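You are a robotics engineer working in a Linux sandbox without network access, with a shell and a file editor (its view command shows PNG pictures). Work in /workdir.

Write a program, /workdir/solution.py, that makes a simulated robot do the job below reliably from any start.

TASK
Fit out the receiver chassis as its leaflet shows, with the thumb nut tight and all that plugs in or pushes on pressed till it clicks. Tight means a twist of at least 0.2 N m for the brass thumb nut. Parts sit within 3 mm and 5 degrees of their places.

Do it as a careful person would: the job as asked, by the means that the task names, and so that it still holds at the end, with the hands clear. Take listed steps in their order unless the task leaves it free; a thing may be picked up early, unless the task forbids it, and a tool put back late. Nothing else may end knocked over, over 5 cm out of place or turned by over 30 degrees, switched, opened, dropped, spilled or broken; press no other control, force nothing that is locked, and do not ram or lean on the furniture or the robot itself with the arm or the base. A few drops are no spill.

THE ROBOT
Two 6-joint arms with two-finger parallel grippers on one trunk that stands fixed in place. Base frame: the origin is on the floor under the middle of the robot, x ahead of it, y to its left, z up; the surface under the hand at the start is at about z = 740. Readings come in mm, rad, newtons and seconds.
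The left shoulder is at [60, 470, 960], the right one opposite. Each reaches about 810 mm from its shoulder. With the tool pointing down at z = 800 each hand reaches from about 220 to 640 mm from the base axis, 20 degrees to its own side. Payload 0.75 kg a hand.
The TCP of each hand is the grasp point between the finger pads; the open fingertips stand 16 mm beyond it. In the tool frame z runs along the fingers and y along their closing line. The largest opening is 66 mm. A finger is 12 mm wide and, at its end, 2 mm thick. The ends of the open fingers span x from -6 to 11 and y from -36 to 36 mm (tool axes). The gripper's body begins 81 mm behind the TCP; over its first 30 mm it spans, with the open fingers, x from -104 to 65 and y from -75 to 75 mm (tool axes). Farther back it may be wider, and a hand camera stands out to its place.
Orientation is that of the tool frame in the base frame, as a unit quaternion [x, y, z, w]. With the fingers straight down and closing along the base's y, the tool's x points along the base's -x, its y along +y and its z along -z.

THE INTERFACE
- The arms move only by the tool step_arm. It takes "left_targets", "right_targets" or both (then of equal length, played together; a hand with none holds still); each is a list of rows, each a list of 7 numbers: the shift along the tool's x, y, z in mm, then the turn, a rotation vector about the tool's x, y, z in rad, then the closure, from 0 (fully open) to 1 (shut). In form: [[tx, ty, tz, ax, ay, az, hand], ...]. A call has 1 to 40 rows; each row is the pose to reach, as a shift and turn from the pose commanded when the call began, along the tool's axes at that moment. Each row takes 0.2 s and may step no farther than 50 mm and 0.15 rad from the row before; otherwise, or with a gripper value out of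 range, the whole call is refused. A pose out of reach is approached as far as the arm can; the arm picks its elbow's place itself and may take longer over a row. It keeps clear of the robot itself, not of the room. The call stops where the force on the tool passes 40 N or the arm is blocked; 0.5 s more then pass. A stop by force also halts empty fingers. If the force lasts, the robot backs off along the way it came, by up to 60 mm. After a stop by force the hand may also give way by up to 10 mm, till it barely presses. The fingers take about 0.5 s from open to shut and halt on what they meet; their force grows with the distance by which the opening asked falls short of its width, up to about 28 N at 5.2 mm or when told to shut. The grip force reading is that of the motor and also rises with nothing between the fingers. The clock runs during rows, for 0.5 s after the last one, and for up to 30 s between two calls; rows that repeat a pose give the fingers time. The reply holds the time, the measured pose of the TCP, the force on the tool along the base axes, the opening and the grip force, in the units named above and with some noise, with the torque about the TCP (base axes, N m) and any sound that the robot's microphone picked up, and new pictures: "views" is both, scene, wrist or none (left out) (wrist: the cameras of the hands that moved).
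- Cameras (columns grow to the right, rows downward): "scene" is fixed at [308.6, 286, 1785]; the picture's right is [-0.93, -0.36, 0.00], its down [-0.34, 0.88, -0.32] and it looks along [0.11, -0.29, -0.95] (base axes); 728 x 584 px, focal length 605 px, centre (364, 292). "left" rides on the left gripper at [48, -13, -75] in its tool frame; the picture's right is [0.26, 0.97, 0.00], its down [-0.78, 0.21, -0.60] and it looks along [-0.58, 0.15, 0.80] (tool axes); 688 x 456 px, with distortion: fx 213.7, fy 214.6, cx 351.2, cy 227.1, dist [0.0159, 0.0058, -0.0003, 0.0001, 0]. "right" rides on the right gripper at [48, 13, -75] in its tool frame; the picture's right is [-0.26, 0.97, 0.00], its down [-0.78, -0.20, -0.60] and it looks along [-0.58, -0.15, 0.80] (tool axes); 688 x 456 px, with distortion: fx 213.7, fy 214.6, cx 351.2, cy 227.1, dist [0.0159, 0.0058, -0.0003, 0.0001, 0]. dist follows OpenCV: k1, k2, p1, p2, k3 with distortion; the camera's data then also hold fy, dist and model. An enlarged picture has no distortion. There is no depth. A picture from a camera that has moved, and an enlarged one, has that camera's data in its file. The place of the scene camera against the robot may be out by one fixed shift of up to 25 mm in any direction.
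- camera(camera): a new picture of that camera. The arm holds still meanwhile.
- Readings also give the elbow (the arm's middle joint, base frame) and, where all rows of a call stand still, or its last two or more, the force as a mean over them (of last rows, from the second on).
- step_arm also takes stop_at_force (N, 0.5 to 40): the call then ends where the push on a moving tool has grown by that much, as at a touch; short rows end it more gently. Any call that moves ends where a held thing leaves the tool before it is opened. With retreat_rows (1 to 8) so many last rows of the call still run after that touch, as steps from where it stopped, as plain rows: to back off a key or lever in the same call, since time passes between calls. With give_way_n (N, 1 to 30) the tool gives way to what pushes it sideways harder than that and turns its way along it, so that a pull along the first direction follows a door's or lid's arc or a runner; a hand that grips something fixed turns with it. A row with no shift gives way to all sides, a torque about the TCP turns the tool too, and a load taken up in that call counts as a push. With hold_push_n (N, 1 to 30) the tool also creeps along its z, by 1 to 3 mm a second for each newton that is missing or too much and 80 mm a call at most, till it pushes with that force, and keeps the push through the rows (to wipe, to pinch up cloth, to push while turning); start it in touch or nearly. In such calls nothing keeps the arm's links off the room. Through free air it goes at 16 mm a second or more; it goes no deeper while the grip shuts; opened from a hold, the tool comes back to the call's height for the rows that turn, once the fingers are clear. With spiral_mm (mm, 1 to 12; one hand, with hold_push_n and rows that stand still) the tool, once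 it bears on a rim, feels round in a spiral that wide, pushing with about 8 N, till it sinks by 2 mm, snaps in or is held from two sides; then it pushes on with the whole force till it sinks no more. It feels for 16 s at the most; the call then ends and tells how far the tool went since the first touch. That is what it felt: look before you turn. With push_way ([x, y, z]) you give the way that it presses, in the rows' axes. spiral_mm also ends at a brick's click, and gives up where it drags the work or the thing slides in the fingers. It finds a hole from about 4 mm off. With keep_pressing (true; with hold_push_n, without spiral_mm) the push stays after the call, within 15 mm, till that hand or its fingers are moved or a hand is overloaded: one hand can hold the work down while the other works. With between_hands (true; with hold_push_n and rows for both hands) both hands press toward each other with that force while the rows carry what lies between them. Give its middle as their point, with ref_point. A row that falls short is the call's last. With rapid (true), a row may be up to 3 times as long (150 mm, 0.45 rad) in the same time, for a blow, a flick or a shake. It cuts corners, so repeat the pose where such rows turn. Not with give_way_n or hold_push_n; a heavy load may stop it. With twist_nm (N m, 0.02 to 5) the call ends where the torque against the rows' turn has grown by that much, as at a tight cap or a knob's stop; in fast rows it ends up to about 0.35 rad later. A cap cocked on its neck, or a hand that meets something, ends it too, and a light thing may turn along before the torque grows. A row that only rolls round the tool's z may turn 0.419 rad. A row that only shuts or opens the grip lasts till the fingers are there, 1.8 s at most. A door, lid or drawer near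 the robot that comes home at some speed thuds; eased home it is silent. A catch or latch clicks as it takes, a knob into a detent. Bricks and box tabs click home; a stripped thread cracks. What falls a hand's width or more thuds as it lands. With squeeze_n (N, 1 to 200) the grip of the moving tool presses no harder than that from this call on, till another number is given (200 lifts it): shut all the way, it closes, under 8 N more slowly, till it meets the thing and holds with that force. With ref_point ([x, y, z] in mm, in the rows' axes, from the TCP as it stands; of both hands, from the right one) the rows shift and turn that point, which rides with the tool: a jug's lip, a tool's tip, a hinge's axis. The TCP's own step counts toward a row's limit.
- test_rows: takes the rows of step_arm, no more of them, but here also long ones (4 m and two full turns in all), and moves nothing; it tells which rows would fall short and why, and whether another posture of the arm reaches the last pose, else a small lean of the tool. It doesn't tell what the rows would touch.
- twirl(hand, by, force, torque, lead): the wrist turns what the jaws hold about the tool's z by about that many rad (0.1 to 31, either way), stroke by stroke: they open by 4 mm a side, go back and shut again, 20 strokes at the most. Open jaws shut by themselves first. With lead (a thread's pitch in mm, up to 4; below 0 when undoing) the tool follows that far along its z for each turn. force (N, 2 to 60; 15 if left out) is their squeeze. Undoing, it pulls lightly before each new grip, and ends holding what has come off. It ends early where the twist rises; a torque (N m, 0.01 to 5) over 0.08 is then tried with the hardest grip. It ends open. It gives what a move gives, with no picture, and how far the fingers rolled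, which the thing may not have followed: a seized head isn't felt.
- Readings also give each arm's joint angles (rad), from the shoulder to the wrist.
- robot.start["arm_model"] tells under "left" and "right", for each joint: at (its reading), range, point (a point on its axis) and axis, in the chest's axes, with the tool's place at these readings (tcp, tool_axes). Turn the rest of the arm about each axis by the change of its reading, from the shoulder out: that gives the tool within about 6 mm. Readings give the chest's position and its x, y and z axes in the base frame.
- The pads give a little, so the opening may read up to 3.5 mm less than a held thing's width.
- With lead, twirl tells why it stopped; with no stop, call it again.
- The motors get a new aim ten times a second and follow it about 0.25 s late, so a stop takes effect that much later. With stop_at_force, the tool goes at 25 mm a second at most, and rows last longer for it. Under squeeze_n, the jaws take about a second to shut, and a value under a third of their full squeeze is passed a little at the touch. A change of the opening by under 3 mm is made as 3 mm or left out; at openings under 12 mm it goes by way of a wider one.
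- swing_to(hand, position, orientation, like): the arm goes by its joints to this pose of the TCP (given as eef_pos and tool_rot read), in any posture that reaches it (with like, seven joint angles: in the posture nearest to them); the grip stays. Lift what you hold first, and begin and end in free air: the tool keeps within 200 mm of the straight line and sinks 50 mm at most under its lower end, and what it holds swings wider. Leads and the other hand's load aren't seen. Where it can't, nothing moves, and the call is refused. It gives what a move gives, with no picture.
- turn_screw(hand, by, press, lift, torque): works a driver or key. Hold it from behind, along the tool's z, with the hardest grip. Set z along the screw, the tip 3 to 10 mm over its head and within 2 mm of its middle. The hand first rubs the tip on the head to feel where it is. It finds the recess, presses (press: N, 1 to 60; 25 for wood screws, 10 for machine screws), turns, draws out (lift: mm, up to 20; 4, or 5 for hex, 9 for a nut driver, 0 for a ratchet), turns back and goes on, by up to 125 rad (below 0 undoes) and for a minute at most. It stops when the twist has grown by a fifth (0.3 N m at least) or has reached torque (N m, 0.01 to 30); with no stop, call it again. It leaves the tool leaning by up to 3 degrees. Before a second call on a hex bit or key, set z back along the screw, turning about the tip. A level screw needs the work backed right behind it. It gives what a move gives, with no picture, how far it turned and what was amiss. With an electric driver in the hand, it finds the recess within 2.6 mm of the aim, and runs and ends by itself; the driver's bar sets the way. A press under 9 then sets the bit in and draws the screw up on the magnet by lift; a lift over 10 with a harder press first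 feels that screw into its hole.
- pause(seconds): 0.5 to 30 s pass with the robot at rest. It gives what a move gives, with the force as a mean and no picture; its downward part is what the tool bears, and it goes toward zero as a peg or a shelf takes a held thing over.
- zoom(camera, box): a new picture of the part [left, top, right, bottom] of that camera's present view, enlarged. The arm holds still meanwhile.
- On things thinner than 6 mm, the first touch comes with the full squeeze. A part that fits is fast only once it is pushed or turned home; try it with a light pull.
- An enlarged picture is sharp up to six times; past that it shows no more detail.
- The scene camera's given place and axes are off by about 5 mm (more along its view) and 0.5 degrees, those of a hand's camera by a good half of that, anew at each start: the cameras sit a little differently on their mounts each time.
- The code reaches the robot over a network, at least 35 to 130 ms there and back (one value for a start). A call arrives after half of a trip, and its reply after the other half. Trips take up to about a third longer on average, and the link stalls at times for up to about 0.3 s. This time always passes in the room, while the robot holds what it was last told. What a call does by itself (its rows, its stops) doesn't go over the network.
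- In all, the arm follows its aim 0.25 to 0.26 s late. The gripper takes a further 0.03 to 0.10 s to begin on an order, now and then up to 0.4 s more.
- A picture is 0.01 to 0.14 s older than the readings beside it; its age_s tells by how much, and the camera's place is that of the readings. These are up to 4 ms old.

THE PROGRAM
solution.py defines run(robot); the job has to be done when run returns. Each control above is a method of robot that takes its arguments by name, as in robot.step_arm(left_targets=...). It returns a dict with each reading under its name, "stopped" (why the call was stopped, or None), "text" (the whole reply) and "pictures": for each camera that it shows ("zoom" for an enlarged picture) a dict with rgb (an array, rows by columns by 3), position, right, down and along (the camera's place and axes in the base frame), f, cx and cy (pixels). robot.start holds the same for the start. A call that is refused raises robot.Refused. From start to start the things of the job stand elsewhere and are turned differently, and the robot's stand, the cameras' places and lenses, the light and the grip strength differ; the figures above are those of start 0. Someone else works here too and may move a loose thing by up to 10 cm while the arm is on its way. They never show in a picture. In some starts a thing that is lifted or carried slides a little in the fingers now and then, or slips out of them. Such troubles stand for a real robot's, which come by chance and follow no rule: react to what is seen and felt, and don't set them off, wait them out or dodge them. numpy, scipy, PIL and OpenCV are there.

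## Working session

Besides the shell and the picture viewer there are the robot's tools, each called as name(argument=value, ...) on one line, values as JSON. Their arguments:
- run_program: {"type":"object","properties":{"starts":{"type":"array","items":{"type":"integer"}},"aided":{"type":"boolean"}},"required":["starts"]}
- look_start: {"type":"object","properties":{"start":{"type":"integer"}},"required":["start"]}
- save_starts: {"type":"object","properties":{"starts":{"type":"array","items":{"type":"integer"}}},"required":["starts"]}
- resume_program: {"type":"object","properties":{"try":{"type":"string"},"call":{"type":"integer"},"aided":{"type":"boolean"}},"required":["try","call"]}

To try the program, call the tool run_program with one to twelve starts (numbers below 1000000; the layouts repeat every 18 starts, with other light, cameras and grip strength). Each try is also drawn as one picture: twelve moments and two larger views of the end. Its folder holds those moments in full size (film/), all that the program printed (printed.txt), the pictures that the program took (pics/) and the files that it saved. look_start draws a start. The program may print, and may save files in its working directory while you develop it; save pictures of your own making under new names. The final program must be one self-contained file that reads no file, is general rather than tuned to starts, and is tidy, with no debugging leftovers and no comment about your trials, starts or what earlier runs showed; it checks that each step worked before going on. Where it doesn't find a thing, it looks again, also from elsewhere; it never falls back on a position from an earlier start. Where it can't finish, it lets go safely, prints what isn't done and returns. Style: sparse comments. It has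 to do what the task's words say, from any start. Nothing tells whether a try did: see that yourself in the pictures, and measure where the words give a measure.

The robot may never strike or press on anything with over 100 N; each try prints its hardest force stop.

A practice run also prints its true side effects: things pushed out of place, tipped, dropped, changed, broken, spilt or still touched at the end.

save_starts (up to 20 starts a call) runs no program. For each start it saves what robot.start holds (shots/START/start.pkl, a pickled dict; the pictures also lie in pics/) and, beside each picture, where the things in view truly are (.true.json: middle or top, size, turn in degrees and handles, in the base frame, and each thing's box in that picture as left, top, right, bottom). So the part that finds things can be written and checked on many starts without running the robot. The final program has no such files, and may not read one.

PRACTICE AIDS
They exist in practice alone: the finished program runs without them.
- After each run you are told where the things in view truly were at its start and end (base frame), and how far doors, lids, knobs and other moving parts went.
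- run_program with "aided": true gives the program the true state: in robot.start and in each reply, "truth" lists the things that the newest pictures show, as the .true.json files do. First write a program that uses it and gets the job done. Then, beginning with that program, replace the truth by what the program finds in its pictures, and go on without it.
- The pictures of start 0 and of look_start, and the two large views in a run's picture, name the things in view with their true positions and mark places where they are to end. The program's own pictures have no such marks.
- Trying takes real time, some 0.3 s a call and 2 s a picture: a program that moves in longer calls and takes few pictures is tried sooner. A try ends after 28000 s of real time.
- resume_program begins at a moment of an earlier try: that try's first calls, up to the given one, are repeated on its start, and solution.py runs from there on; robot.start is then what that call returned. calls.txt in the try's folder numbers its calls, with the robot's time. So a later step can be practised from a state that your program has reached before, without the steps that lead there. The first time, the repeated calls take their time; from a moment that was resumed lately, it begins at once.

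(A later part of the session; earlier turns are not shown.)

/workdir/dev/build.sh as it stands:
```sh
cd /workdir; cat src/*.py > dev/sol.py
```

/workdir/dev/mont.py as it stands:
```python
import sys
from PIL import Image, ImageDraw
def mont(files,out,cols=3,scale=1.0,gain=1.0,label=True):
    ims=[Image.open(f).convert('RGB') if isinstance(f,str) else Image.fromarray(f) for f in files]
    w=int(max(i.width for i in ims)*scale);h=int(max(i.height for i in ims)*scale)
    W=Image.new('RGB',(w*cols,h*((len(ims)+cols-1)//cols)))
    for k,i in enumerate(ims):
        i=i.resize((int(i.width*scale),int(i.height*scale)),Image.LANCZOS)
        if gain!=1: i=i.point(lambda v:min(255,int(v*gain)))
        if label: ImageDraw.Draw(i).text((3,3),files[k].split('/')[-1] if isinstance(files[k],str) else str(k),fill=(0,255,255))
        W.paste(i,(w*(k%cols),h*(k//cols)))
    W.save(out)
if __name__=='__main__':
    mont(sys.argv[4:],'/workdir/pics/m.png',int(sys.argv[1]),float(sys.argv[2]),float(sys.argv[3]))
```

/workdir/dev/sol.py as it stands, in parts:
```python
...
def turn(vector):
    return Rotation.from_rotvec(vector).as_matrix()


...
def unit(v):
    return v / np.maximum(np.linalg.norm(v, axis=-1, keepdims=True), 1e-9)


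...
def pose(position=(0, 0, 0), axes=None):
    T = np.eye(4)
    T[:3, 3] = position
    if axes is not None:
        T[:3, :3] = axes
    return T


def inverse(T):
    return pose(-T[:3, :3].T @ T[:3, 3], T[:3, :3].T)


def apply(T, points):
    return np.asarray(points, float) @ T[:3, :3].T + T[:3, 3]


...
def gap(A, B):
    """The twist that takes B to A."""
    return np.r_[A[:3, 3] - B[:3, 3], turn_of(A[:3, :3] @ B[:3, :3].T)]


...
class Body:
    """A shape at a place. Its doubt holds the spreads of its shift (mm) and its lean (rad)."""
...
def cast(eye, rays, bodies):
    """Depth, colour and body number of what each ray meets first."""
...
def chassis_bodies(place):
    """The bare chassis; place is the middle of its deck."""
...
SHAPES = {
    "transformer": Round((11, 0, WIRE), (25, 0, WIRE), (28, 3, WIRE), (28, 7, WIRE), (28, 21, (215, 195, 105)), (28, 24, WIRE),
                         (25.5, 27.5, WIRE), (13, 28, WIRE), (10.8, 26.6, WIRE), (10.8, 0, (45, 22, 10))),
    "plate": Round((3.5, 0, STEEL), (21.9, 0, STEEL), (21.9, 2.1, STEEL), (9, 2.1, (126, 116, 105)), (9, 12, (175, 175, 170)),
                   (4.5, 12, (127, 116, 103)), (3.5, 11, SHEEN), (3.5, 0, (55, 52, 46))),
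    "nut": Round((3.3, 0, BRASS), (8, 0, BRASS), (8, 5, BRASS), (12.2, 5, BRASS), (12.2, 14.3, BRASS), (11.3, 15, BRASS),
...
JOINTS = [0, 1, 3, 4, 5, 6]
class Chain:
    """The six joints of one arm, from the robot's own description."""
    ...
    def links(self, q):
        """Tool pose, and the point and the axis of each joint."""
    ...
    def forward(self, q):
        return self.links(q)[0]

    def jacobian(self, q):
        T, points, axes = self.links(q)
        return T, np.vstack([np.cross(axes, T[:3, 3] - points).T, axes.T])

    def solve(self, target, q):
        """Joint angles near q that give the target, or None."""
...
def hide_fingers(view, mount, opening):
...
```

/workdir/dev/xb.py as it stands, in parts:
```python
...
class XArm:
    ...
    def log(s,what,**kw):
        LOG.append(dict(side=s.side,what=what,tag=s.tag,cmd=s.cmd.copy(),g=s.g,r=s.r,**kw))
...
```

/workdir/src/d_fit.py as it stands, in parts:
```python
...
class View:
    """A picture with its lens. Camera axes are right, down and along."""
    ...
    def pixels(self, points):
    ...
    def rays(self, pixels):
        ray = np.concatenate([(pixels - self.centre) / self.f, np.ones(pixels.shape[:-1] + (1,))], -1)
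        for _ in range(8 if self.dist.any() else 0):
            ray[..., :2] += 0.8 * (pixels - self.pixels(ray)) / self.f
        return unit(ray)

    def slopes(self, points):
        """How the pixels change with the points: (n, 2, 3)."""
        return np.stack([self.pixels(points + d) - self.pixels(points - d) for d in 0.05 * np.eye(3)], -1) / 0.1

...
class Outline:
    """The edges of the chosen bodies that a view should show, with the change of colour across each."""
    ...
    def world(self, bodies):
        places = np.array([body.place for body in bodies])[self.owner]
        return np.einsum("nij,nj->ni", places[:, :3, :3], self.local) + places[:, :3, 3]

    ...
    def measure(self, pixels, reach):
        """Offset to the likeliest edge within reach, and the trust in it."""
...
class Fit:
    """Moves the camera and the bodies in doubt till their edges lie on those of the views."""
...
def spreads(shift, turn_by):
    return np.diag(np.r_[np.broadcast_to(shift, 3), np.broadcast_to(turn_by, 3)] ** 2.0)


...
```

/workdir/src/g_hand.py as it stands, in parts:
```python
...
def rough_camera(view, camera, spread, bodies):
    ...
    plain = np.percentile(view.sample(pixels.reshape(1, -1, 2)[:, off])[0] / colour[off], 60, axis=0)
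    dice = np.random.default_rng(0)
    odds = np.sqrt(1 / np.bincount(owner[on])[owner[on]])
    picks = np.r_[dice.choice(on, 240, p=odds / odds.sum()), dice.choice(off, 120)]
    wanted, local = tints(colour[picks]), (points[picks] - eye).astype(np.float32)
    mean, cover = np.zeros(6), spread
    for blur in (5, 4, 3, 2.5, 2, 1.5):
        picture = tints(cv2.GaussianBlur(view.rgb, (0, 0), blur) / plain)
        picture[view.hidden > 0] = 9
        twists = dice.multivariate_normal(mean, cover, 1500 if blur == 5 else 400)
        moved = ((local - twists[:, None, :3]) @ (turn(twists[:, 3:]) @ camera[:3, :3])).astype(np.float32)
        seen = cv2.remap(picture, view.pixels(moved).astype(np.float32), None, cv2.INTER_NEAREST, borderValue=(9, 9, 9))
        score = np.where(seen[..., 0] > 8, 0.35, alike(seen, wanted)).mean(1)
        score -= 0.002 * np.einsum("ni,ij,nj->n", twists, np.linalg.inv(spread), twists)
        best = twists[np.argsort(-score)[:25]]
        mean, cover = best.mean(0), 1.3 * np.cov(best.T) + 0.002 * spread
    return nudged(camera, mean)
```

View /workdir/pics/m.png

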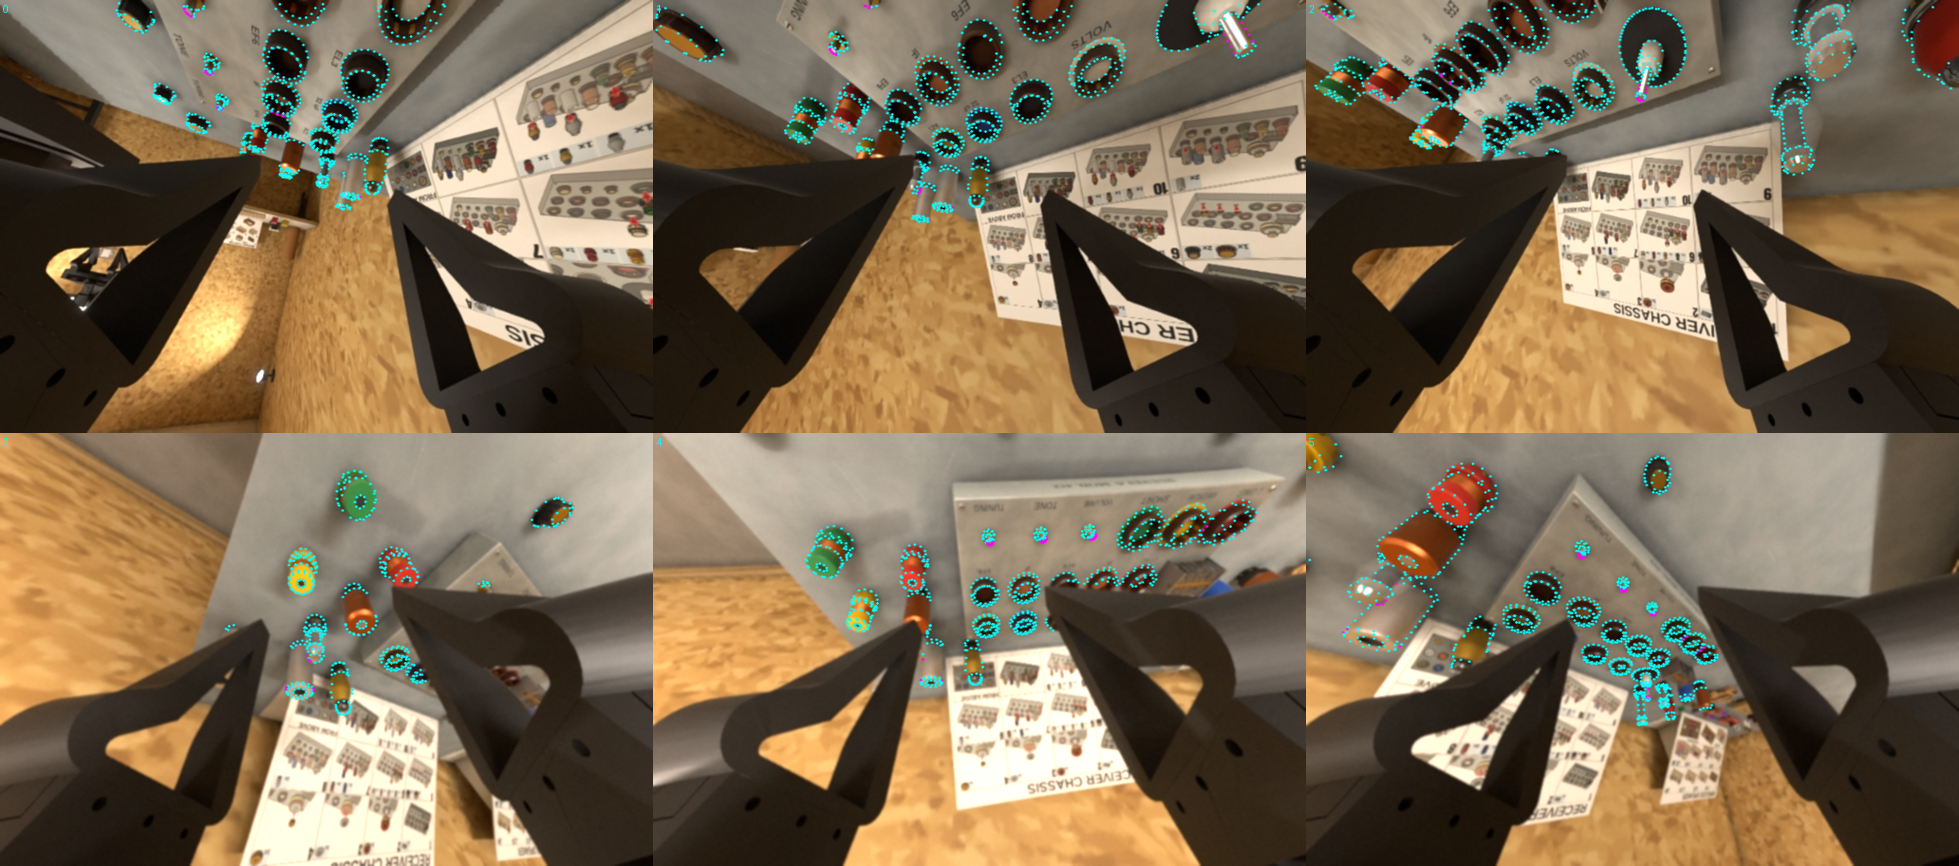

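```bash
cd /workdir && cat > dev/c2.py <<'EOF'
import sys,time; sys.path.insert(0,'/workdir/dev')
from mfit import *
from mont import mont
np.set_printoptions(precision=2,suppress=True,linewidth=200)
n=0
cam,ch,F=pickle.load(open(f'/workdir/dev/scene{n}.pkl','rb'))
B=chassis_bodies(ch)+[Body(k,SHAPES[k],pose(f)) for k,f in F]
L=[e for e in pickle.load(open(f'/workdir/runs/012_start{n}/log.pkl','rb')) if e['tag']]
O=pickle.load(open(f'/workdir/dev/cal{n}.pkl','rb'))
ims=[]
for k in (2,20,62):
    v=View(L[k]['r']['pictures'][L[k]['side']]); c=O[k]['cam']
    px=np.stack(np.meshgrid(np.arange(688.),np.arange(456.)),-1)
    d,col,own=cast(c[:3,3],v.rays(px.reshape(-1,2))@c[:3,:3].T,B)
    col=col.reshape(456,688,3);own=own.reshape(456,688); hide_fingers(v,O[k]['m'],66)
    ims+=[v.rgb.astype(np.uint8),col.astype(np.uint8)]
    for b in (0,4,5,6,7,8,9):
        m=(own==b)&(v.hidden==0)
        if m.sum()>50: print(B[b].kind,np.median(v.rgb[m],0),np.median(col[m],0))
mont(ims,'/workdir/pics/m.png',2,.8)
EOF
python3 dev/c2.py
```

```text
deck [100.11  91.56  78.79] [135. 128. 120.]
medium [66.62 46.36 25.25] [71.61 47.74 26.  ]
ECH3 [49.62 21.85 14.98] [66.1 33.  28. ]
IF1 [49.54 29.27 17.04] [66.1  44.06 33.05]
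deck [112.54 102.59  88.41] [135. 128. 120.]
ECH3 [42.28 21.1  13.01] [66.1 33.  28. ]
IF1 [40.34 21.06 11.02] [66.1  44.06 33.05]
EF1 [23.51 13.92  9.3 ] [51.84 34.56 25.92]
IF2 [38.85 21.3  12.79] [51.84 34.56 25.92]
deck [124.78 111.25  93.2 ] [135. 128. 120.]
medium [68.17 43.36 19.2 ] [51.84 34.56 25.92]
short [46.75 44.82 26.09] [41.   44.06 33.05]
ECH3 [59.98 30.35 20.77] [51.84 34.56 25.92]
IF1 [77.98 48.4  30.6 ] [51.84 34.56 25.92]
EF1 [59.1  40.87 29.52] [51.84 34.56 25.92]
IF2 [80.76 50.18 30.02] [66.1  44.06 33.05]
```

View /workdir/pics/m.png

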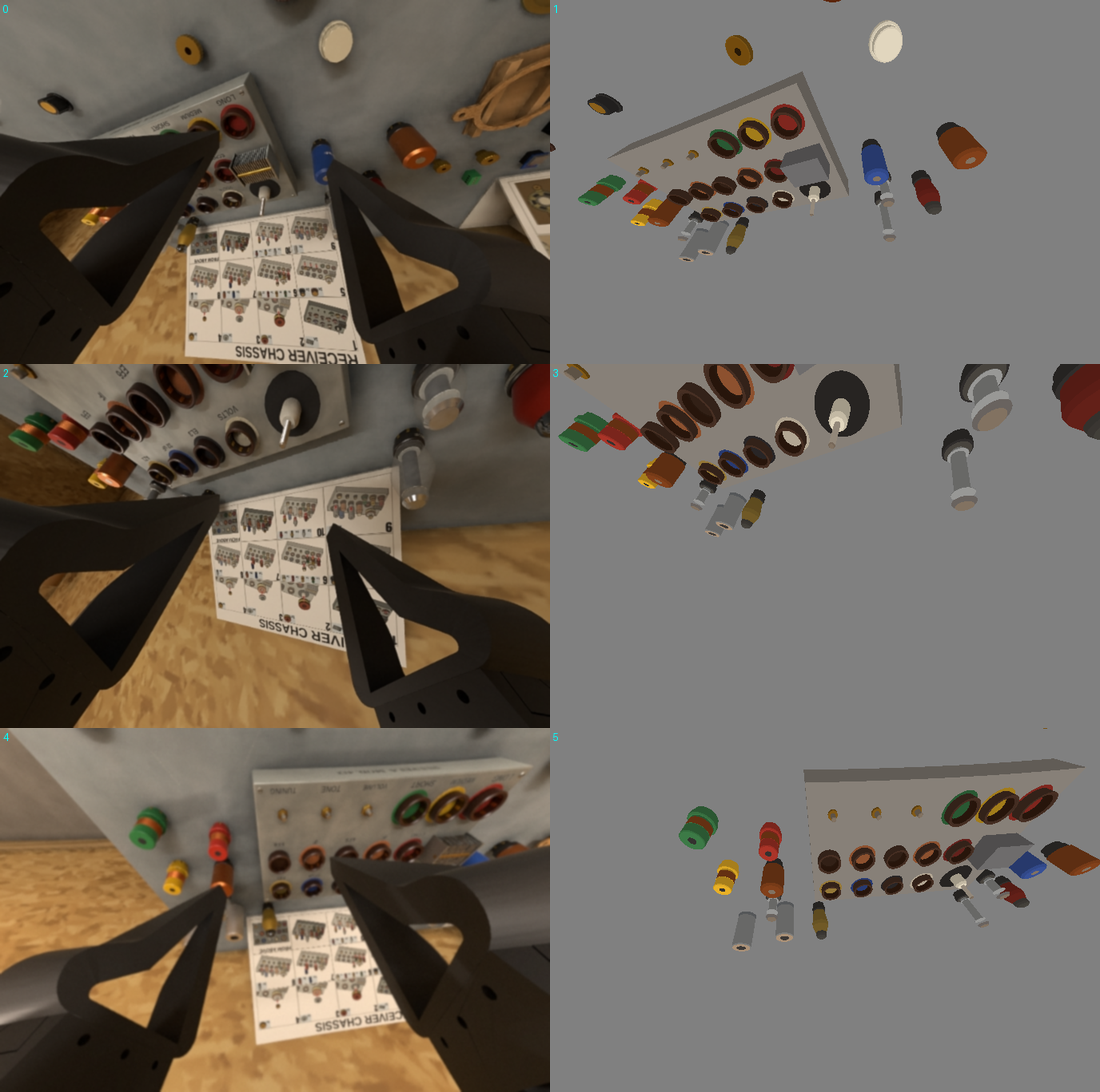

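```bash
cd /workdir && sed -i 's/picture\[view.hidden > 0\] = 9/picture[view.hidden > 0] = 0/; s/, cv2.INTER_NEAREST, borderValue=(9, 9, 9))/, cv2.INTER_NEAREST)/; s/seen\[..., 0\] > 8, 0.35/seen[..., 0] == 0, 0.35/' src/g_hand.py && sh dev/build.sh && export OMP_NUM_THREADS=1; (python3 dev/c1.py 1 > /tmp/o1 ; python3 dev/c1.py 2 > /tmp/o2 ) & python3 dev/c1.py 0 > /tmp/o0; wait; for f in /tmp/o0 /tmp/o1 /tmp/o2; do grep -c 'ov 0\.[5-9]' $f; grep  'ov 0\.[0-4]' $f; done; sed -n '1,4p;55,58p' /tmp/o1;  sed -n '1,4p;55,58p' /tmp/o2
```

```text
106
r 19 s [ 15.1 -13.4   5.5] [ 1.4 -0.6 -1.3] ov 0.49 952 rough 11.2 2.1 [0.33 0.2  0.36] t 0.22 0.13
r 22 c [ 10.4 -14.5  -2.7] [ 0.4  1.2 -0.3] ov 0.48 409 rough 7.0 1.2 [0.25 0.27 0.33] t 0.22 0.07
108
107
r 22 c [-12.   13.1  21.8] [-3.4 -2.1  2.9] ov 0.16 359 rough 10.3 2.5 [0.56 0.53 0.78] t 0.20 0.05
l 0 c [-3.4 -3.  -0.2] [-2.5 -1.  -0.4] ov 0.70 367 rough 1.5 0.5 [0.5  0.62 0.47] t 0.23 0.06
l 1 c [-0.6  4.5  3.6] [-2.5 -1.2  1.6] ov 0.62 662 rough 5.4 0.7 [0.39 0.23 0.54] t 0.21 0.10
l 2 c [-3.  -1.7  1.4] [-2.6 -1.6  0.3] ov 0.67 582 rough 3.4 0.5 [0.42 0.34 0.33] t 0.22 0.10
l 3 c [-3.8  1.2  3.9] [-3.2 -0.8  0.7] ov 0.68 899 rough 3.4 0.5 [0.38 0.29 0.34] t 0.22 0.12
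r 0 c [-4.6  5.7 -2. ] [ 0.2 -1.2  4.1] ov 0.73 557 rough 3.0 0.7 [0.59 0.35 0.31] t 0.22 0.07
r 1 c [-5.2  5.3  0.6] [-0.  -2.1  3.9] ov 0.67 719 rough 4.9 1.2 [0.49 0.3  0.27] t 0.23 0.11
r 2 c [-3.6  6.2  0.7] [-0.4 -2.5  3.8] ov 0.63 1046 rough 7.9 1.5 [0.29 0.26 0.3 ] t 0.22 0.13
r 3 c [-2.9  2.8 -1.7] [ 0.7 -4.3  2.3] ov 0.73 788 rough 2.2 0.4 [0.31 0.19 0.35] t 0.22 0.10
l 0 c [ 4.7  3.9 -1.4] [-0.9  0.3  2.2] ov 0.66 326 rough 2.6 0.4 [0.87 0.66 0.67] t 0.22 0.06
l 1 c [ 5.7  9.2 -2.6] [-1.4  1.1  1.7] ov 0.63 740 rough 1.9 0.6 [0.34 0.21 0.48] t 0.22 0.10
l 2 c [ 3.5  5.7 -2.9] [-0.7 -0.2  2.1] ov 0.67 570 rough 6.2 1.2 [0.47 0.57 0.39] t 0.23 0.10
l 3 c [ 5.1  9.2 -1.2] [-1.4  1.1  1.9] ov 0.68 830 rough 3.5 0.7 [0.37 0.29 0.31] t 0.22 0.11
r 0 c [8.  9.1 1.2] [-5.5 -1.7  4.4] ov 0.73 626 rough 5.0 1.1 [0.45 0.36 0.3 ] t 0.20 0.08
r 1 c [ 5.   7.  -1.4] [-5.3 -1.   5.3] ov 0.66 625 rough 4.6 1.3 [0.62 0.31 0.31] t 0.21 0.10
r 2 c [ 5.1 10.  -2.3] [-5.1 -2.7  6. ] ov 0.64 1044 rough 3.0 1.0 [0.26 0.27 0.29] t 0.21 0.12
r 3 c [  2.3  10.4 -13.3] [-4.7 -3.5  4.3] ov 0.72 821 rough 4.5 1.1 [0.33 0.18 0.28] t 0.22 0.09
```

```bash
cd /workdir && cat > dev/c3.py <<'EOF'
import sys,time; sys.path.insert(0,'/workdir/dev')
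from mfit import *
from scipy.optimize import least_squares
np.set_printoptions(precision=1,suppress=True,linewidth=220)
def grav(C,q):
    T,P,A=C.links(q)
    masses=[(1,.8,P[1]*.4+P[2]*.6),(2,.4,P[2]*.6+P[4]*.4),(3,.4,P[2]*.2+P[4]*.8),(4,.12,P[4]*.5+P[5]*.5),(5,.75,apply(T,[-12,0,-100]))]
    return np.array([sum(m*A[j]@np.cross(c-P[j],[0,0,-9.81e-3]) for k,m,c in masses if k>=j) for j in range(6)])
for n in range(3):
  s=pickle.load(open(f'/workdir/shots/{n}/start.pkl','rb'))
  O=pickle.load(open(f'/workdir/dev/cal{n}.pkl','rb'))
  for side in ('left','right'):
    C=Chain(s,side); D=[];prev=None;sgn=np.zeros(6)
    for o in O:
        if o['side']!=side: continue
        q=C.solve(o['given']@inverse(o['M']),np.array(o['r'][side+'_joint angles'])[JOINTS])
        if prev is not None: sgn=np.where(np.abs(q-prev)>.003,np.sign(q-prev),sgn)
        prev=q
        if o['ov']>.52: D.append((q,o['cam']@inverse(o['m']),grav(C,q),sgn.copy(),o))
    def res(z,use):
        out=[]
        for q,T,g,sg,o in D:
            dq=z[:6]+use[0]*z[6:12]*g+use[1]*z[12:18]*sg+use[2]*z[18:24]*np.tanh(g/.05)
            F=C.forward(q+dq)@pose(z[30:33],turn(z[33:36]))
            F=pose(z[24:27])@pose([550,0,780],turn(z[27:30]))@pose([-550,0,-780])@F
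            out.append(gap(T,F)*[1,1,1,150,150,150])
        return np.r_[np.ravel(out),z/np.r_[[.05]*6,[.02]*6,[.02]*12,[15]*3,[.01]*3,[1.]*3,[.005]*3]*.5]
    for use in ((0,0,0),(1,0,0),(1,1,0),(1,0,1),(1,1,1)):
        z=least_squares(res,np.zeros(36),args=(use,),x_scale='jac',loss='soft_l1',max_nfev=6).x
        r=res(z,use)[:-36].reshape(-1,6)
        print(n,side[0],use,'rms',np.round(r.std(0)[:3],2).tolist(),(r.std(0)[3:]/.15).round(1),end=' ')
        if use in((1,1,1),(1,0,0)): print('\n     off',z[:6]*1e3,'g',z[6:12]*1e3,'dir',z[12:18]*1e3,'gs',z[18:24]*1e3,'\n     base',z[24:27],z[27:30]*1e3,'tool',z[30:33],z[33:]*1e3,end='')
        print()
EOF
python3 dev/c3.py
```

```text
0 l (0, 0, 0) rms [0.42, 0.51, 0.6] [2.9 3.2 2.1] 
0 l (1, 0, 0) rms [0.41, 0.48, 0.62] [3.  3.1 1.9] 
     off [ 0.8  2.  -0.8 -9.  -2.8  0.1] g [ 0.   0.2 -0.2  1.1  2.5 -1.5] dir [-0. -0. -0. -0. -0.  0.] gs [-0. -0.  0.  0. -0. -0.] 
     base [ 8.8 -8.5 -1.5] [ 4.7 -1.3 -1.2] tool [ 0.5 -0.9  0.5] [-0.2 -8.8 -0.1]
0 l (1, 1, 0) rms [0.56, 0.61, 0.72] [3.3 4.  2.7] 
0 l (1, 0, 1) rms [0.41, 0.47, 0.63] [3.1 3.1 1.9] 
0 l (1, 1, 1) rms [0.53, 0.6, 0.75] [3.3 4.  2.8] 
     off [ 0.6  1.4 -0.6 -6.8 -2.1 -1.1] g [ 0.   0.1 -0.1 -0.6 -1.  -0.2] dir [-0.4  0.  -0.4  0.1 -0.2  0.1] gs [ 0.   1.4 -0.6 -0.4 -2.  -2.6] 
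     base [ 8.1 -7.6 -1.1] [ 3.1 -1.7 -0.6] tool [-0.2 -1.   0.9] [-2.5 -5.4  1. ]
0 r (0, 0, 0) rms [0.99, 1.58, 1.65] [6.9 7.4 5.7] 
0 r (1, 0, 0) rms [0.98, 1.6, 1.67] [6.9 7.5 5.9] 
     off [-4.5 -0.3 -0.7 19.9 -4.1 -3.5] g [ 0.  -0.  -0.1  1.3  3.  -0.7] dir [ 0. -0. -0. -0. -0.  0.] gs [-0. -0.  0. -0. -0. -0.] 
     base [ 7.3 -7.8  0. ] [8.4 6.1 4. ] tool [ 1.  -2.4 -0.8] [-2.6 -6.6 -3.4]
0 r (1, 1, 0) rms [1.01, 1.6, 1.64] [6.8 7.6 5.8] 
0 r (1, 0, 1) rms [0.99, 1.61, 1.67] [6.8 7.7 5.8] 
0 r (1, 1, 1) rms [1.02, 1.6, 1.64] [6.7 7.8 5.8] 
     off [-4.4 -0.1 -0.5 19.4 -3.5 -3.4] g [-0.   0.  -0.   0.7  4.3 -0.4] dir [-0.1 -0.7  0.3  1.   0.1 -0.3] gs [ 0.  -0.1 -0.5 -0.4 -1.9 -3.9] 
     base [ 7.1 -7.8  0. ] [8.6 6.6 3.7] tool [ 1.  -2.4 -0.8] [-2.7 -6.4 -3.3]
1 l (0, 0, 0) rms [1.97, 1.74, 0.97] [ 5.9 14.8 11. ] 
1 l (1, 0, 0) rms [1.55, 1.42, 1.1] [ 8.5  7.9 14.8] 
     off [ 1.  -1.5 -0.9 13.2 -9.   2.4] g [ -0.   -0.2  -0.2  68.7 -23.9   0.3] dir [-0.  0.  0.  0. -0.  0.] gs [-0.  0. -0.  0. -0. -0.] 
     base [-3.8  0.7  0.3] [-9.  -6.3 -1. ] tool [ 1.2 -0.  -1.2] [ 20.4 -16.6  -2.3]
1 l (1, 1, 0) rms [1.36, 1.39, 1.08] [ 8.3  8.2 14.3] 
1 l (1, 0, 1) rms [1.41, 1.32, 1.09] [ 8.8  7.2 13.9] 
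1 l (1, 1, 1) rms [1.26, 1.29, 1.06] [ 8.4  7.5 13.3] 
     off [ 1.  -1.2 -0.3 13.5 -6.8  2.5] g [ -0.   -0.1  -0.1  41.1 -17.2  -0.1] dir [ 1.1 -0.1 -0.3 -0.6  0.5 -1.4] gs [ 0.  -1.2 -0.3  6.3 -6.8 -0.1] 
     base [-4.   0.9  0.2] [-9.1 -6.1 -1.3] tool [ 1.3  0.  -1.1] [ 19.3 -15.4  -2.5]
1 r (0, 0, 0) rms [1.44, 1.22, 1.23] [6.1 5.9 5.6] 
1 r (1, 0, 0) rms [1.37, 1.32, 1.18] [3.7 5.3 8.4] 
     off [  4.1   0.2  -0.5  -0.5 -11.8 -44.1] g [ -0.    0.   -0.1  29.9 -22.8  -3.1] dir [-0.  0.  0. -0. -0.  0.] gs [-0.  0. -0.  0. -0. -0.] 
     base [-1.9  2.1 -0.4] [ -0.5 -10.8  -5.4] tool [ 1.1  1.5 -0.1] [  6.4  -9.9 -38.5]
1 r (1, 1, 0) rms [1.23, 1.38, 1.15] [4.2 5.6 7.3] 
1 r (1, 0, 1) rms [1.44, 1.35, 1.17] [3.8 5.6 8.2] 
1 r (1, 1, 1) rms [1.3, 1.34, 1.15] [4.1 5.6 7.3] 
     off [  4.    0.2  -0.2   0.3  -9.8 -44.9] g [  0.    0.   -0.   19.  -15.5  -1.2] dir [ 1.1  0.3  0.2  0.7  2.4 -1.1] gs [ -0.    0.2  -0.2   1.8  -6.2 -20.2] 
     base [-2.2  1.7 -0.4] [ -0.4 -11.3  -6. ] tool [ 1.   1.3 -0.2] [  6.4  -8.9 -39.2]
2 l (0, 0, 0) rms [0.45, 0.85, 0.85] [3.1 4.5 2.2] 
2 l (1, 0, 0) rms [0.43, 0.86, 0.86] [3.  4.5 2.3] 
     off [-5.1  0.8  0.6  5.6 -5.8 17.8] g [-0.   0.   0.2  1.7 -4.8 -2.5] dir [-0. -0. -0. -0.  0. -0.] gs [-0. -0.  0. -0. -0.  0.] 
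     base [ 1.7  4.6 -0.8] [-7.7  0.8 -5.7] tool [ 1.2  0.5 -0.4] [ -0.9  -3.3 -14.9]
2 l (1, 1, 0) rms [0.44, 0.83, 0.86] [3.  4.4 2.3] 
2 l (1, 0, 1) rms [0.42, 0.84, 0.86] [3.  4.5 2.1] 
2 l (1, 1, 1) rms [0.43, 0.81, 0.87] [3.  4.4 2.2] 
     off [-5.1  0.6  0.6  6.  -3.9 17.7] g [-0.   0.   0.1  1.  -2.5 -0.4] dir [-0.2  0.  -0.2 -0.6 -0.2 -0.7] gs [ 0.   0.6  0.6 -0.4 -3.6 -5.9] 
     base [ 1.6  4.7 -0.7] [-7.9  0.9 -5.7] tool [ 1.2  0.5 -0.4] [ -1.4  -3.  -14.8]
2 r (0, 0, 0) rms [2.1, 2.09, 3.33] [10.7 23.9 17.2] 
2 r (1, 0, 0) rms [2.05, 2.25, 3.43] [10.4 23.4 17.2] 
     off [  3.7   2.2   0.8 -38.8  -0.3 -61.1] g [  0.    0.3   0.2   1.1 -13.9  -2.1] dir [-0.  0. -0. -0.  0.  0.] gs [-0.  0.  0. -0. -0. -0.] 
     base [ 1.2  8.7 -0.9] [-16.3  -2.4   8.6] tool [-1.1  2.   1.3] [ 13.4  15.7 -28.2]
2 r (1, 1, 0) rms [1.95, 2.34, 3.39] [10.6 23.  17.1] 
2 r (1, 0, 1) rms [2.0, 2.43, 3.49] [10.8 23.  17.8] 
2 r (1, 1, 1) rms [1.91, 2.49, 3.45] [11.1 22.6 17.6] 
     off [  3.5   1.8   0.6 -37.2   0.1 -60.3] g [ -0.    0.2   0.1   2.8 -13.   -0.6] dir [ 0.1  0.2 -0.6 -0.5 -3.3 -0.6] gs [-0.   1.8  0.6 -1.1 -4.2 -5.3] 
     base [ 1.   8.4 -0.8] [-16.6  -2.7   7.8] tool [-1.1  1.9  1.3] [ 14.4  16.2 -27.6]
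```

```bash
cd /workdir && python3 - <<'EOF'
s=open('dev/c3.py').read()
s=s.replace("""        z=least_squares(res,np.zeros(36),args=(use,),x_scale='jac',loss='soft_l1',max_nfev=6).x
""","""        z=np.zeros(36)
        for it in range(3):
            r=res(z,use); J=np.array([(res(z+1e-5*e,use)-r)/1e-5 for e in np.eye(36)]).T
            d=np.zeros(36)
            for k in range(6):
                w=1/np.sqrt(1+((r+J@d)/(1 if k else 100))**2); w[-36:]=1; d=-np.linalg.solve(J.T@(J*w[:,None]),J.T@(w*r))
            z+=d
""")
open('dev/c3.py','w').write(s)
EOF
python3 dev/c3.py
```

```text
0 l (0, 0, 0) rms [0.41, 0.39, 0.54] [2.8 2.8 0.9] 
0 l (1, 0, 0) rms [0.39, 0.39, 0.53] [2.7 2.9 0.9] 
     off [  3.1  -1.9   3.6 -11.3   3.6   3. ] g [ 0.   0.3 -2.1 -6.2 -1.3 -0.7] dir [0. 0. 0. 0. 0. 0.] gs [0. 0. 0. 0. 0. 0.] 
     base [10.  -8.6 -5.6] [ 5.6 -0.9 -0.3] tool [ 1.1 -0.4 -1.2] [ 1.8 -7.6 -0. ]
0 l (1, 1, 0) rms [0.38, 0.39, 0.48] [2.7 2.9 0.9] 
0 l (1, 0, 1) rms [0.39, 0.38, 0.53] [2.7 2.8 0.9] 
0 l (1, 1, 1) rms [0.38, 0.39, 0.48] [2.8 2.9 1. ] 
     off [  3.   -2.3   7.7 -11.4   7.5   2.9] g [ 0.   0.3 -3.5 -7.4 -1.4 -0.1] dir [ 0.   0.3 -0.2  0.1 -0.1  0.2] gs [ 0.  -0.4  1.2 -0.3 -3.7 -1.2] 
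     base [ 9.8 -8.5 -6.4] [ 5.7 -0.2 -0.3] tool [ 1.1 -0.3 -1.3] [ 1.5 -6.6 -0. ]
0 r (0, 0, 0) rms [0.7, 0.91, 0.64] [4.  3.8 1.9] 
0 r (1, 0, 0) rms [0.67, 0.84, 0.61] [3.9 4.  1.8] 
     off [-14.4  -5.9 -19.1  42.6  -6.  -26.6] g [  0.   -0.    5.1  -7.3 -10.3   0.3] dir [0. 0. 0. 0. 0. 0.] gs [0. 0. 0. 0. 0. 0.] 
     base [  7.9 -10.2  -5.7] [-4.4  6.1  3.3] tool [ 1.2  0.7 -2.8] [ 0.  -6.1 -0.3]
0 r (1, 1, 0) rms [0.68, 0.83, 0.6] [4.  4.  1.8] 
0 r (1, 0, 1) rms [0.67, 0.83, 0.61] [4.  4.  1.8] 
0 r (1, 1, 1) rms [0.68, 0.81, 0.6] [4.  3.9 1.8] 
     off [-14.4  -6.5 -19.1  42.4  -6.2 -26.5] g [  0.    0.1   5.8  -3.2 -13.6   0.1] dir [ 0.  -0.1  0.1  0.3 -0.2 -0.3] gs [ 0.  -1.  -3.1 -1.3  1.6  1.5] 
     base [  7.9 -10.   -6.2] [-4.1  6.2  3.3] tool [ 1.3  0.7 -2.9] [ 0.2 -5.4 -0.3]
1 l (0, 0, 0) rms [0.38, 0.39, 0.52] [2.3 2.5 1.1] 
1 l (1, 0, 0) rms [0.36, 0.39, 0.5] [2.2 2.6 1.1] 
     off [  0.3  -2.7   0.3  30.6 -43.4  -6.7] g [ 0.  -0.1 -0.7 -3.6 -5.7  0.5] dir [0. 0. 0. 0. 0. 0.] gs [0. 0. 0. 0. 0. 0.] 
     base [-7.9  8.4 -5.4] [ 2.1  5.1 -0.2] tool [ 1.1 -0.6 -1.8] [-0.4 -1.2  0.1]
1 l (1, 1, 0) rms [0.36, 0.37, 0.47] [2.2 2.6 1.2] 
1 l (1, 0, 1) rms [0.36, 0.39, 0.5] [2.2 2.6 1.1] 
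1 l (1, 1, 1) rms [0.36, 0.37, 0.47] [2.2 2.6 1.2] 
     off [  0.2  -4.1   3.1  30.4 -41.7  -6.8] g [ 0.   0.  -1.4 -4.9 -6.1  0. ] dir [ 0.2  0.1 -0.3 -0.1  0.1  0. ] gs [ 0.  -0.6  0.5 -0.  -1.3  0.5] 
     base [-7.8  8.2 -5.9] [ 1.9  5.4 -0.2] tool [ 1.1 -0.6 -1.9] [-0.6 -0.5  0.1]
1 r (0, 0, 0) rms [0.67, 0.95, 0.87] [3.  4.8 2.4] 
1 r (1, 0, 0) rms [0.64, 0.83, 0.83] [3.3 4.9 2.2] 
     off [ -5.4 -14.  -22.   -1.8 -24.1 -80.2] g [ 0.   0.5  5.2 -8.1 -6.7 -3.8] dir [0. 0. 0. 0. 0. 0.] gs [0. 0. 0. 0. 0. 0.] 
     base [ -9.6   5.5 -10.4] [-6.5  5.1 -3.4] tool [ 1.2  0.2 -2.3] [ 1.5 -1.8 -0.8]
1 r (1, 1, 0) rms [0.62, 0.8, 0.83] [3.5 5.  2.2] 
1 r (1, 0, 1) rms [0.61, 0.84, 0.83] [3.3 4.9 2.2] 
1 r (1, 1, 1) rms [0.59, 0.81, 0.83] [3.4 4.9 2.2] 
     off [ -5.4 -13.5 -20.   -2.  -24.8 -80. ] g [  0.    0.7   5.7  -3.6 -11.3  -0.2] dir [ 0.3 -0.1  0.1  0.7  0.   0.1] gs [ 0.  -2.2 -3.2 -1.1  2.8 -4.4] 
     base [ -9.2   5.8 -10.1] [-5.3  4.1 -3.4] tool [ 1.2  0.2 -2.4] [ 1.6 -1.5 -0.8]
2 l (0, 0, 0) rms [0.39, 0.66, 0.83] [3.  3.7 2.3] 
2 l (1, 0, 0) rms [0.38, 0.64, 0.81] [2.9 3.8 2.1] 
     off [ -2.9 -13.8  -1.8   9.5  -7.2  30. ] g [ 0.  -0.1  1.6 -9.2 -5.6 -1.7] dir [0. 0. 0. 0. 0. 0.] gs [0. 0. 0. 0. 0. 0.] 
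     base [  2.9   7.7 -11.5] [ 2.2  9.2 -2.2] tool [ 1.2 -0.3 -1.8] [-1.5 -2.  -0.3]
2 l (1, 1, 0) rms [0.38, 0.64, 0.8] [2.9 3.8 2.2] 
2 l (1, 0, 1) rms [0.38, 0.64, 0.81] [2.9 3.8 2.2] 
2 l (1, 1, 1) rms [0.39, 0.63, 0.8] [2.9 3.8 2.2] 
     off [ -3.1 -10.6  -1.3   9.7 -12.2  29.7] g [ 0.  -0.2  1.4 -6.7 -5.9 -0.1] dir [-0.2  0.  -0.1 -0.3  0.1 -0. ] gs [ 0.  -1.7 -0.2 -0.7  5.1 -3. ] 
     base [  2.6   7.8 -11.3] [ 2.2  9.3 -2.1] tool [ 1.1 -0.3 -1.8] [-1.5 -2.  -0.3]
2 r (0, 0, 0) rms [0.68, 0.34, 0.56] [2.3 3.6 1.9] 
2 r (1, 0, 0) rms [0.66, 0.31, 0.57] [2.3 3.6 1.7] 
     off [ 26.9 -10.3  -3.5 -92.   15.2 -42.3] g [ 0.   0.2  2.1 -4.8 -4.1 -3.6] dir [0. 0. 0. 0. 0. 0.] gs [0. 0. 0. 0. 0. 0.] 
     base [ 8.3 11.  -8.5] [-10.4   7.7   0.4] tool [ 0.9  0.2 -1.8] [-2.7 -2.1 -0.4]
2 r (1, 1, 0) rms [0.65, 0.3, 0.53] [2.4 3.7 1.7] 
2 r (1, 0, 1) rms [0.64, 0.32, 0.55] [2.3 3.7 1.7] 
2 r (1, 1, 1) rms [0.64, 0.31, 0.52] [2.4 3.8 1.7] 
     off [ 26.9  -8.9  -5.6 -92.4  14.8 -42.1] g [ 0.   0.3  2.9 -2.3 -5.8 -0.3] dir [-0.1 -0.3 -0.  -0.2 -0.1 -0. ] gs [ 0.  -1.4 -0.9 -1.   0.7 -5.7] 
     base [ 8.5 11.3 -7.6] [-9.1  7.   0.4] tool [ 1.1  0.2 -1.7] [-2.6 -1.5 -0.4]
```

```bash
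cd /workdir
cat > dev/c4.py <<'EOF'
import sys,time; sys.path.insert(0,'/workdir/dev')
from mfit import *
np.set_printoptions(precision=3,suppress=True,linewidth=200)
for n in range(3):
  cam,ch,F=pickle.load(open(f'/workdir/dev/scene{n}.pkl','rb'))
  B=chassis_bodies(ch)+[Body(k,SHAPES[k],pose(f)) for k,f in F]; nc=len(B)-len(F)
  L=[e for e in pickle.load(open(f'/workdir/runs/012_start{n}/log.pkl','rb')) if e['tag']]
  O=pickle.load(open(f'/workdir/dev/cal{n}.pkl','rb'))
  for side in ('left','right'):
    H=np.zeros((5,5));g=np.zeros(5)
    for e,o in zip(L,O):
        if e['side']!=side or o['ov']<.55 or e['tag']!='cal': continue
        v=View(e['r']['pictures'][side]); hide_fingers(v,o['m'],66)
        fit=Fit([v],o['cam'],spreads(5,.02),B,range(nc),(4,2.5)); c=fit.camera
        if fit.count.sum()<300: continue
        ol=Outline(v,c,B,range(nc)); W=ol.world(B); P=apply(inverse(c),W); px=v.pixels(P); r,w=ol.measure(px,2.5)
        pull=np.einsum('ni,nij->nj',ol.normal,v.slopes(P))@c[:3,:3].T
        J=-np.c_[pull,np.cross(W-c[:3,3],pull)]
        xy=P[:,:2]/P[:,2:]; r2=(xy**2).sum(1); rad=((px-v.centre)*ol.normal).sum(1)
        grow=np.einsum('ni,ni->n',pull,unit(ol.local*[1,1,0])@ch[:3,:3].T)
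        K=np.c_[rad,ol.normal,rad*r2,grow]
        w=w/(1+(r/.8)**2)**2
        A=np.c_[J,K]; N=A.T@(A*w[:,None]); b=A.T@(w*r); X=np.linalg.solve(N[:6,:6],N[:6,6:])
        H+=N[6:,6:]-N[6:,:6]@X; g+=b[6:]-X.T@b[:6]
    print(n,side,'f,cx,cy,k1,grow',np.linalg.solve(H,g),'sd',np.sqrt(np.diag(np.linalg.inv(H))))
EOF
OMP_NUM_THREADS=1 python3 dev/c4.py
```

```text
0 left f,cx,cy,k1,grow [ 0.001  0.247  0.357  0.    -0.072] sd [0.002 0.175 0.453 0.001 0.012]
0 right f,cx,cy,k1,grow [-0.003  0.249  0.491 -0.001 -0.183] sd [0.002 0.273 0.833 0.001 0.022]
1 left f,cx,cy,k1,grow [ 0.001  0.246  0.444  0.001 -0.096] sd [0.002 0.192 0.462 0.001 0.013]
1 right f,cx,cy,k1,grow [-0.002  0.044  1.275 -0.002 -0.081] sd [0.002 0.193 0.695 0.001 0.016]
2 left f,cx,cy,k1,grow [ 0.002  0.226  0.49   0.001 -0.067] sd [0.002 0.185 0.464 0.001 0.012]
2 right f,cx,cy,k1,grow [-0.002 -0.02   1.108 -0.002 -0.116] sd [0.002 0.187 0.643 0.001 0.016]
```

```bash
cd /workdir && cat > dev/c5.py <<'EOF'
import sys,time; sys.path.insert(0,'/workdir/dev')
from mfit import *
np.set_printoptions(precision=1,suppress=True,linewidth=220)
def grav(C,q):
    T,P,A=C.links(q)
    masses=[(1,.8,P[1]*.4+P[2]*.6),(2,.4,P[2]*.6+P[4]*.4),(3,.4,P[2]*.2+P[4]*.8),(4,.12,P[4]*.5+P[5]*.5),(5,.75,apply(T,[-12,0,-100]))]
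    return np.array([sum(m*A[j]@np.cross(c-P[j],[0,0,-9.81e-3]) for k,m,c in masses if k>=j) for j in range(6)])
for n in range(3):
  s=pickle.load(open(f'/workdir/shots/{n}/start.pkl','rb'))
  L=pickle.load(open(f'/workdir/runs/012_start{n}/log.pkl','rb'))
  for side in ('left','right'):
    C=Chain(s,side); X=[];Y=[];P=[];prev=None
    for e in L:
        if e['side']!=side: continue
        q=np.array(e['r'][side+'_joint angles'])[JOINTS]; qc=C.solve(e['cmd'],q)
        if e['tag']=='cal' and qc is not None:
            last=C.solve(e['poses'][-3],q) if len(e['poses'])>2 else None
            if last is None: continue
            X.append([grav(C,q),np.tanh((qc-last)/.01)]);Y.append(qc-q);P.append(q)
    X=np.array(X);Y=np.array(Y)*1e3
    print(n,side,len(Y),end=' ')
    R=[]
    for j in range(6):
        A=np.c_[X[:,0,j],X[:,1,j],np.ones(len(Y))]; c=np.linalg.lstsq(A,Y[:,j],rcond=1e-3)[0]; r=Y[:,j]-A@c; R.append(r)
        print(f'| g{c[0]:.1f}*{X[:,0,j].mean():.1f} d{c[1]:.1f} c{c[2]:.1f} r{r.std():.1f}',end='')
    R=np.array(R).T/1e3; E=np.array([(C.jacobian(q)[1]@r) for q,r in zip(P,R)])
    print('  cart',E.std(0)*[1,1,1,1e3,1e3,1e3])
EOF
OMP_NUM_THREADS=1 python3 dev/c5.py
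```

```text
0 left 34 | g0.0*0.0 d2.4 c-0.5 r2.6| g-2.0*8.3 d12.3 c-4.9 r5.1| g-11.1*4.1 d7.3 c34.9 r6.4| g-8.3*0.0 d3.9 c1.7 r4.1| g0.1*0.3 d1.2 c-1.6 r3.6| g-274.6*0.0 d6.4 c-1.9 r4.9  cart [1.3 1.2 1.7 2.7 2.7 3.3]
0 right 34 | g0.0*0.0 d4.2 c-1.2 r3.0| g-2.5*8.1 d13.9 c0.9 r4.5| g-5.5*4.1 d8.9 c9.6 r6.0| g-10.1*-0.0 d1.9 c1.8 r5.8| g-9.3*0.3 d3.0 c2.5 r4.0| g-606.4*-0.0 d6.0 c-3.1 r6.5  cart [1.3 1.5 1.4 3.3 4.2 4. ]
1 left 34 | g0.0*0.0 d3.5 c-1.0 r3.7| g-0.0*8.3 d9.7 c-19.2 r6.6| g-10.3*4.1 d6.4 c31.1 r9.2| g-3.1*0.0 d5.5 c1.6 r7.7| g-16.8*0.3 d3.3 c3.3 r6.6| g155.1*0.0 d8.4 c-2.0 r8.5  cart [1.5 1.5 2.3 3.4 3.9 3.2]
1 right 34 | g0.0*0.0 d2.0 c1.0 r3.5| g-2.2*8.1 d13.3 c-2.0 r3.9| g9.0*4.1 d9.0 c-48.3 r6.2| g-7.3*-0.0 d2.6 c-0.2 r4.5| g-6.4*0.3 d3.6 c-0.7 r4.0| g24.9*-0.0 d4.3 c0.1 r5.7  cart [1.5 1.3 2.  3.  3.8 3.1]
2 left 34 | g0.0*0.0 d2.0 c-0.5 r2.7| g-2.5*8.3 d13.3 c0.6 r5.3| g-4.3*4.1 d8.0 c6.3 r5.8| g-9.9*0.0 d1.9 c1.5 r3.6| g0.8*0.3 d3.4 c-1.7 r4.1| g-5.5*0.0 d4.7 c-1.9 r3.9  cart [1.1 1.3 2.1 3.2 3.3 2.8]
2 right 34 | g0.0*0.0 d4.0 c-0.6 r3.2| g-2.6*8.1 d13.1 c0.1 r4.6| g4.2*4.1 d8.2 c-29.2 r5.4| g2.2*-0.0 d2.6 c1.6 r4.1| g-8.3*0.3 d2.9 c2.0 r2.4| g248.6*-0.0 d4.6 c-1.3 r5.5  cart [1.4 1.4 1.6 3.4 3.1 3. ]
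```

```bash
cd /workdir && cat > dev/c6.py <<'EOF'
import sys,time; sys.path.insert(0,'/workdir/dev')
from mfit import *
np.set_printoptions(precision=2,suppress=True,linewidth=220)
for n in range(2):
  s=pickle.load(open(f'/workdir/shots/{n}/start.pkl','rb'))
  O=pickle.load(open(f'/workdir/dev/cal{n}.pkl','rb'))
  for side in ('left','right'):
    C=Chain(s,side); A=[];B=[];D=[]
    for o in O:
        if o['side']!=side: continue
        r=o['r']; T=pose(r[side+'_eef_pos'],Rotation.from_quat(r[side+'_tool_rot']).as_matrix()); F=C.forward(np.array(r[side+'_joint angles'])[JOINTS]); G=o['given']@inverse(o['M'])
        k=[1,1,1,1e3,1e3,1e3]
        A.append(gap(inverse(G)@T,np.eye(4))*k);B.append(gap(inverse(G)@F,np.eye(4))*k);D.append(gap(inverse(T)@F,np.eye(4))*k)
    print(side,'pose-cam',np.mean(A,0),np.std(A,0)); print('   fk-cam',np.mean(B,0),np.std(B,0)); print('   fk-pose',np.mean(D,0),np.std(D,0))
EOF
OMP_NUM_THREADS=1 python3 dev/c6.py
```

```text
left pose-cam [ 0.3  -0.51  0.05  0.19 -0.93 -0.09] [0.25 0.19 0.2  0.91 0.84 0.74]
   fk-cam [ 0.44 -0.52 -0.13 -0.02 -0.7  -0.14] [0.31 0.36 0.39 0.8  0.82 1.05]
   fk-pose [ 0.14 -0.   -0.18 -0.21  0.22 -0.05] [0.3  0.34 0.32 0.94 1.16 1.24]
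right pose-cam [-0.04  0.12 -1.35 -0.15  1.33 -1.07] [0.27 0.32 0.17 0.84 0.97 0.84]
   fk-cam [-0.03  0.37 -1.49  0.04  1.41 -1.02] [0.41 0.54 0.36 0.8  1.04 0.94]
   fk-pose [ 0.01  0.25 -0.15  0.19  0.08  0.05] [0.34 0.38 0.37 1.11 1.09 1.19]
left pose-cam [ 0.34 -0.35 -0.03  0.66  0.81  0.09] [0.16 0.25 0.2  0.93 0.92 0.86]
   fk-cam [ 0.21 -0.55  0.05  0.63  1.07 -0.2 ] [0.32 0.37 0.3  0.74 0.85 0.88]
   fk-pose [-0.13 -0.2   0.08 -0.03  0.26 -0.29] [0.33 0.37 0.32 1.   1.23 1.1 ]
right pose-cam [-0.26  0.3  -1.17 -0.89 -1.53  0.2 ] [0.24 0.3  0.17 0.85 0.94 0.74]
   fk-cam [-0.1  -0.   -1.26 -0.54 -1.29  0.12] [0.37 0.46 0.39 0.78 0.96 0.94]
   fk-pose [ 0.16 -0.3  -0.08  0.36  0.24 -0.09] [0.35 0.37 0.37 1.08 1.04 1.15]
```

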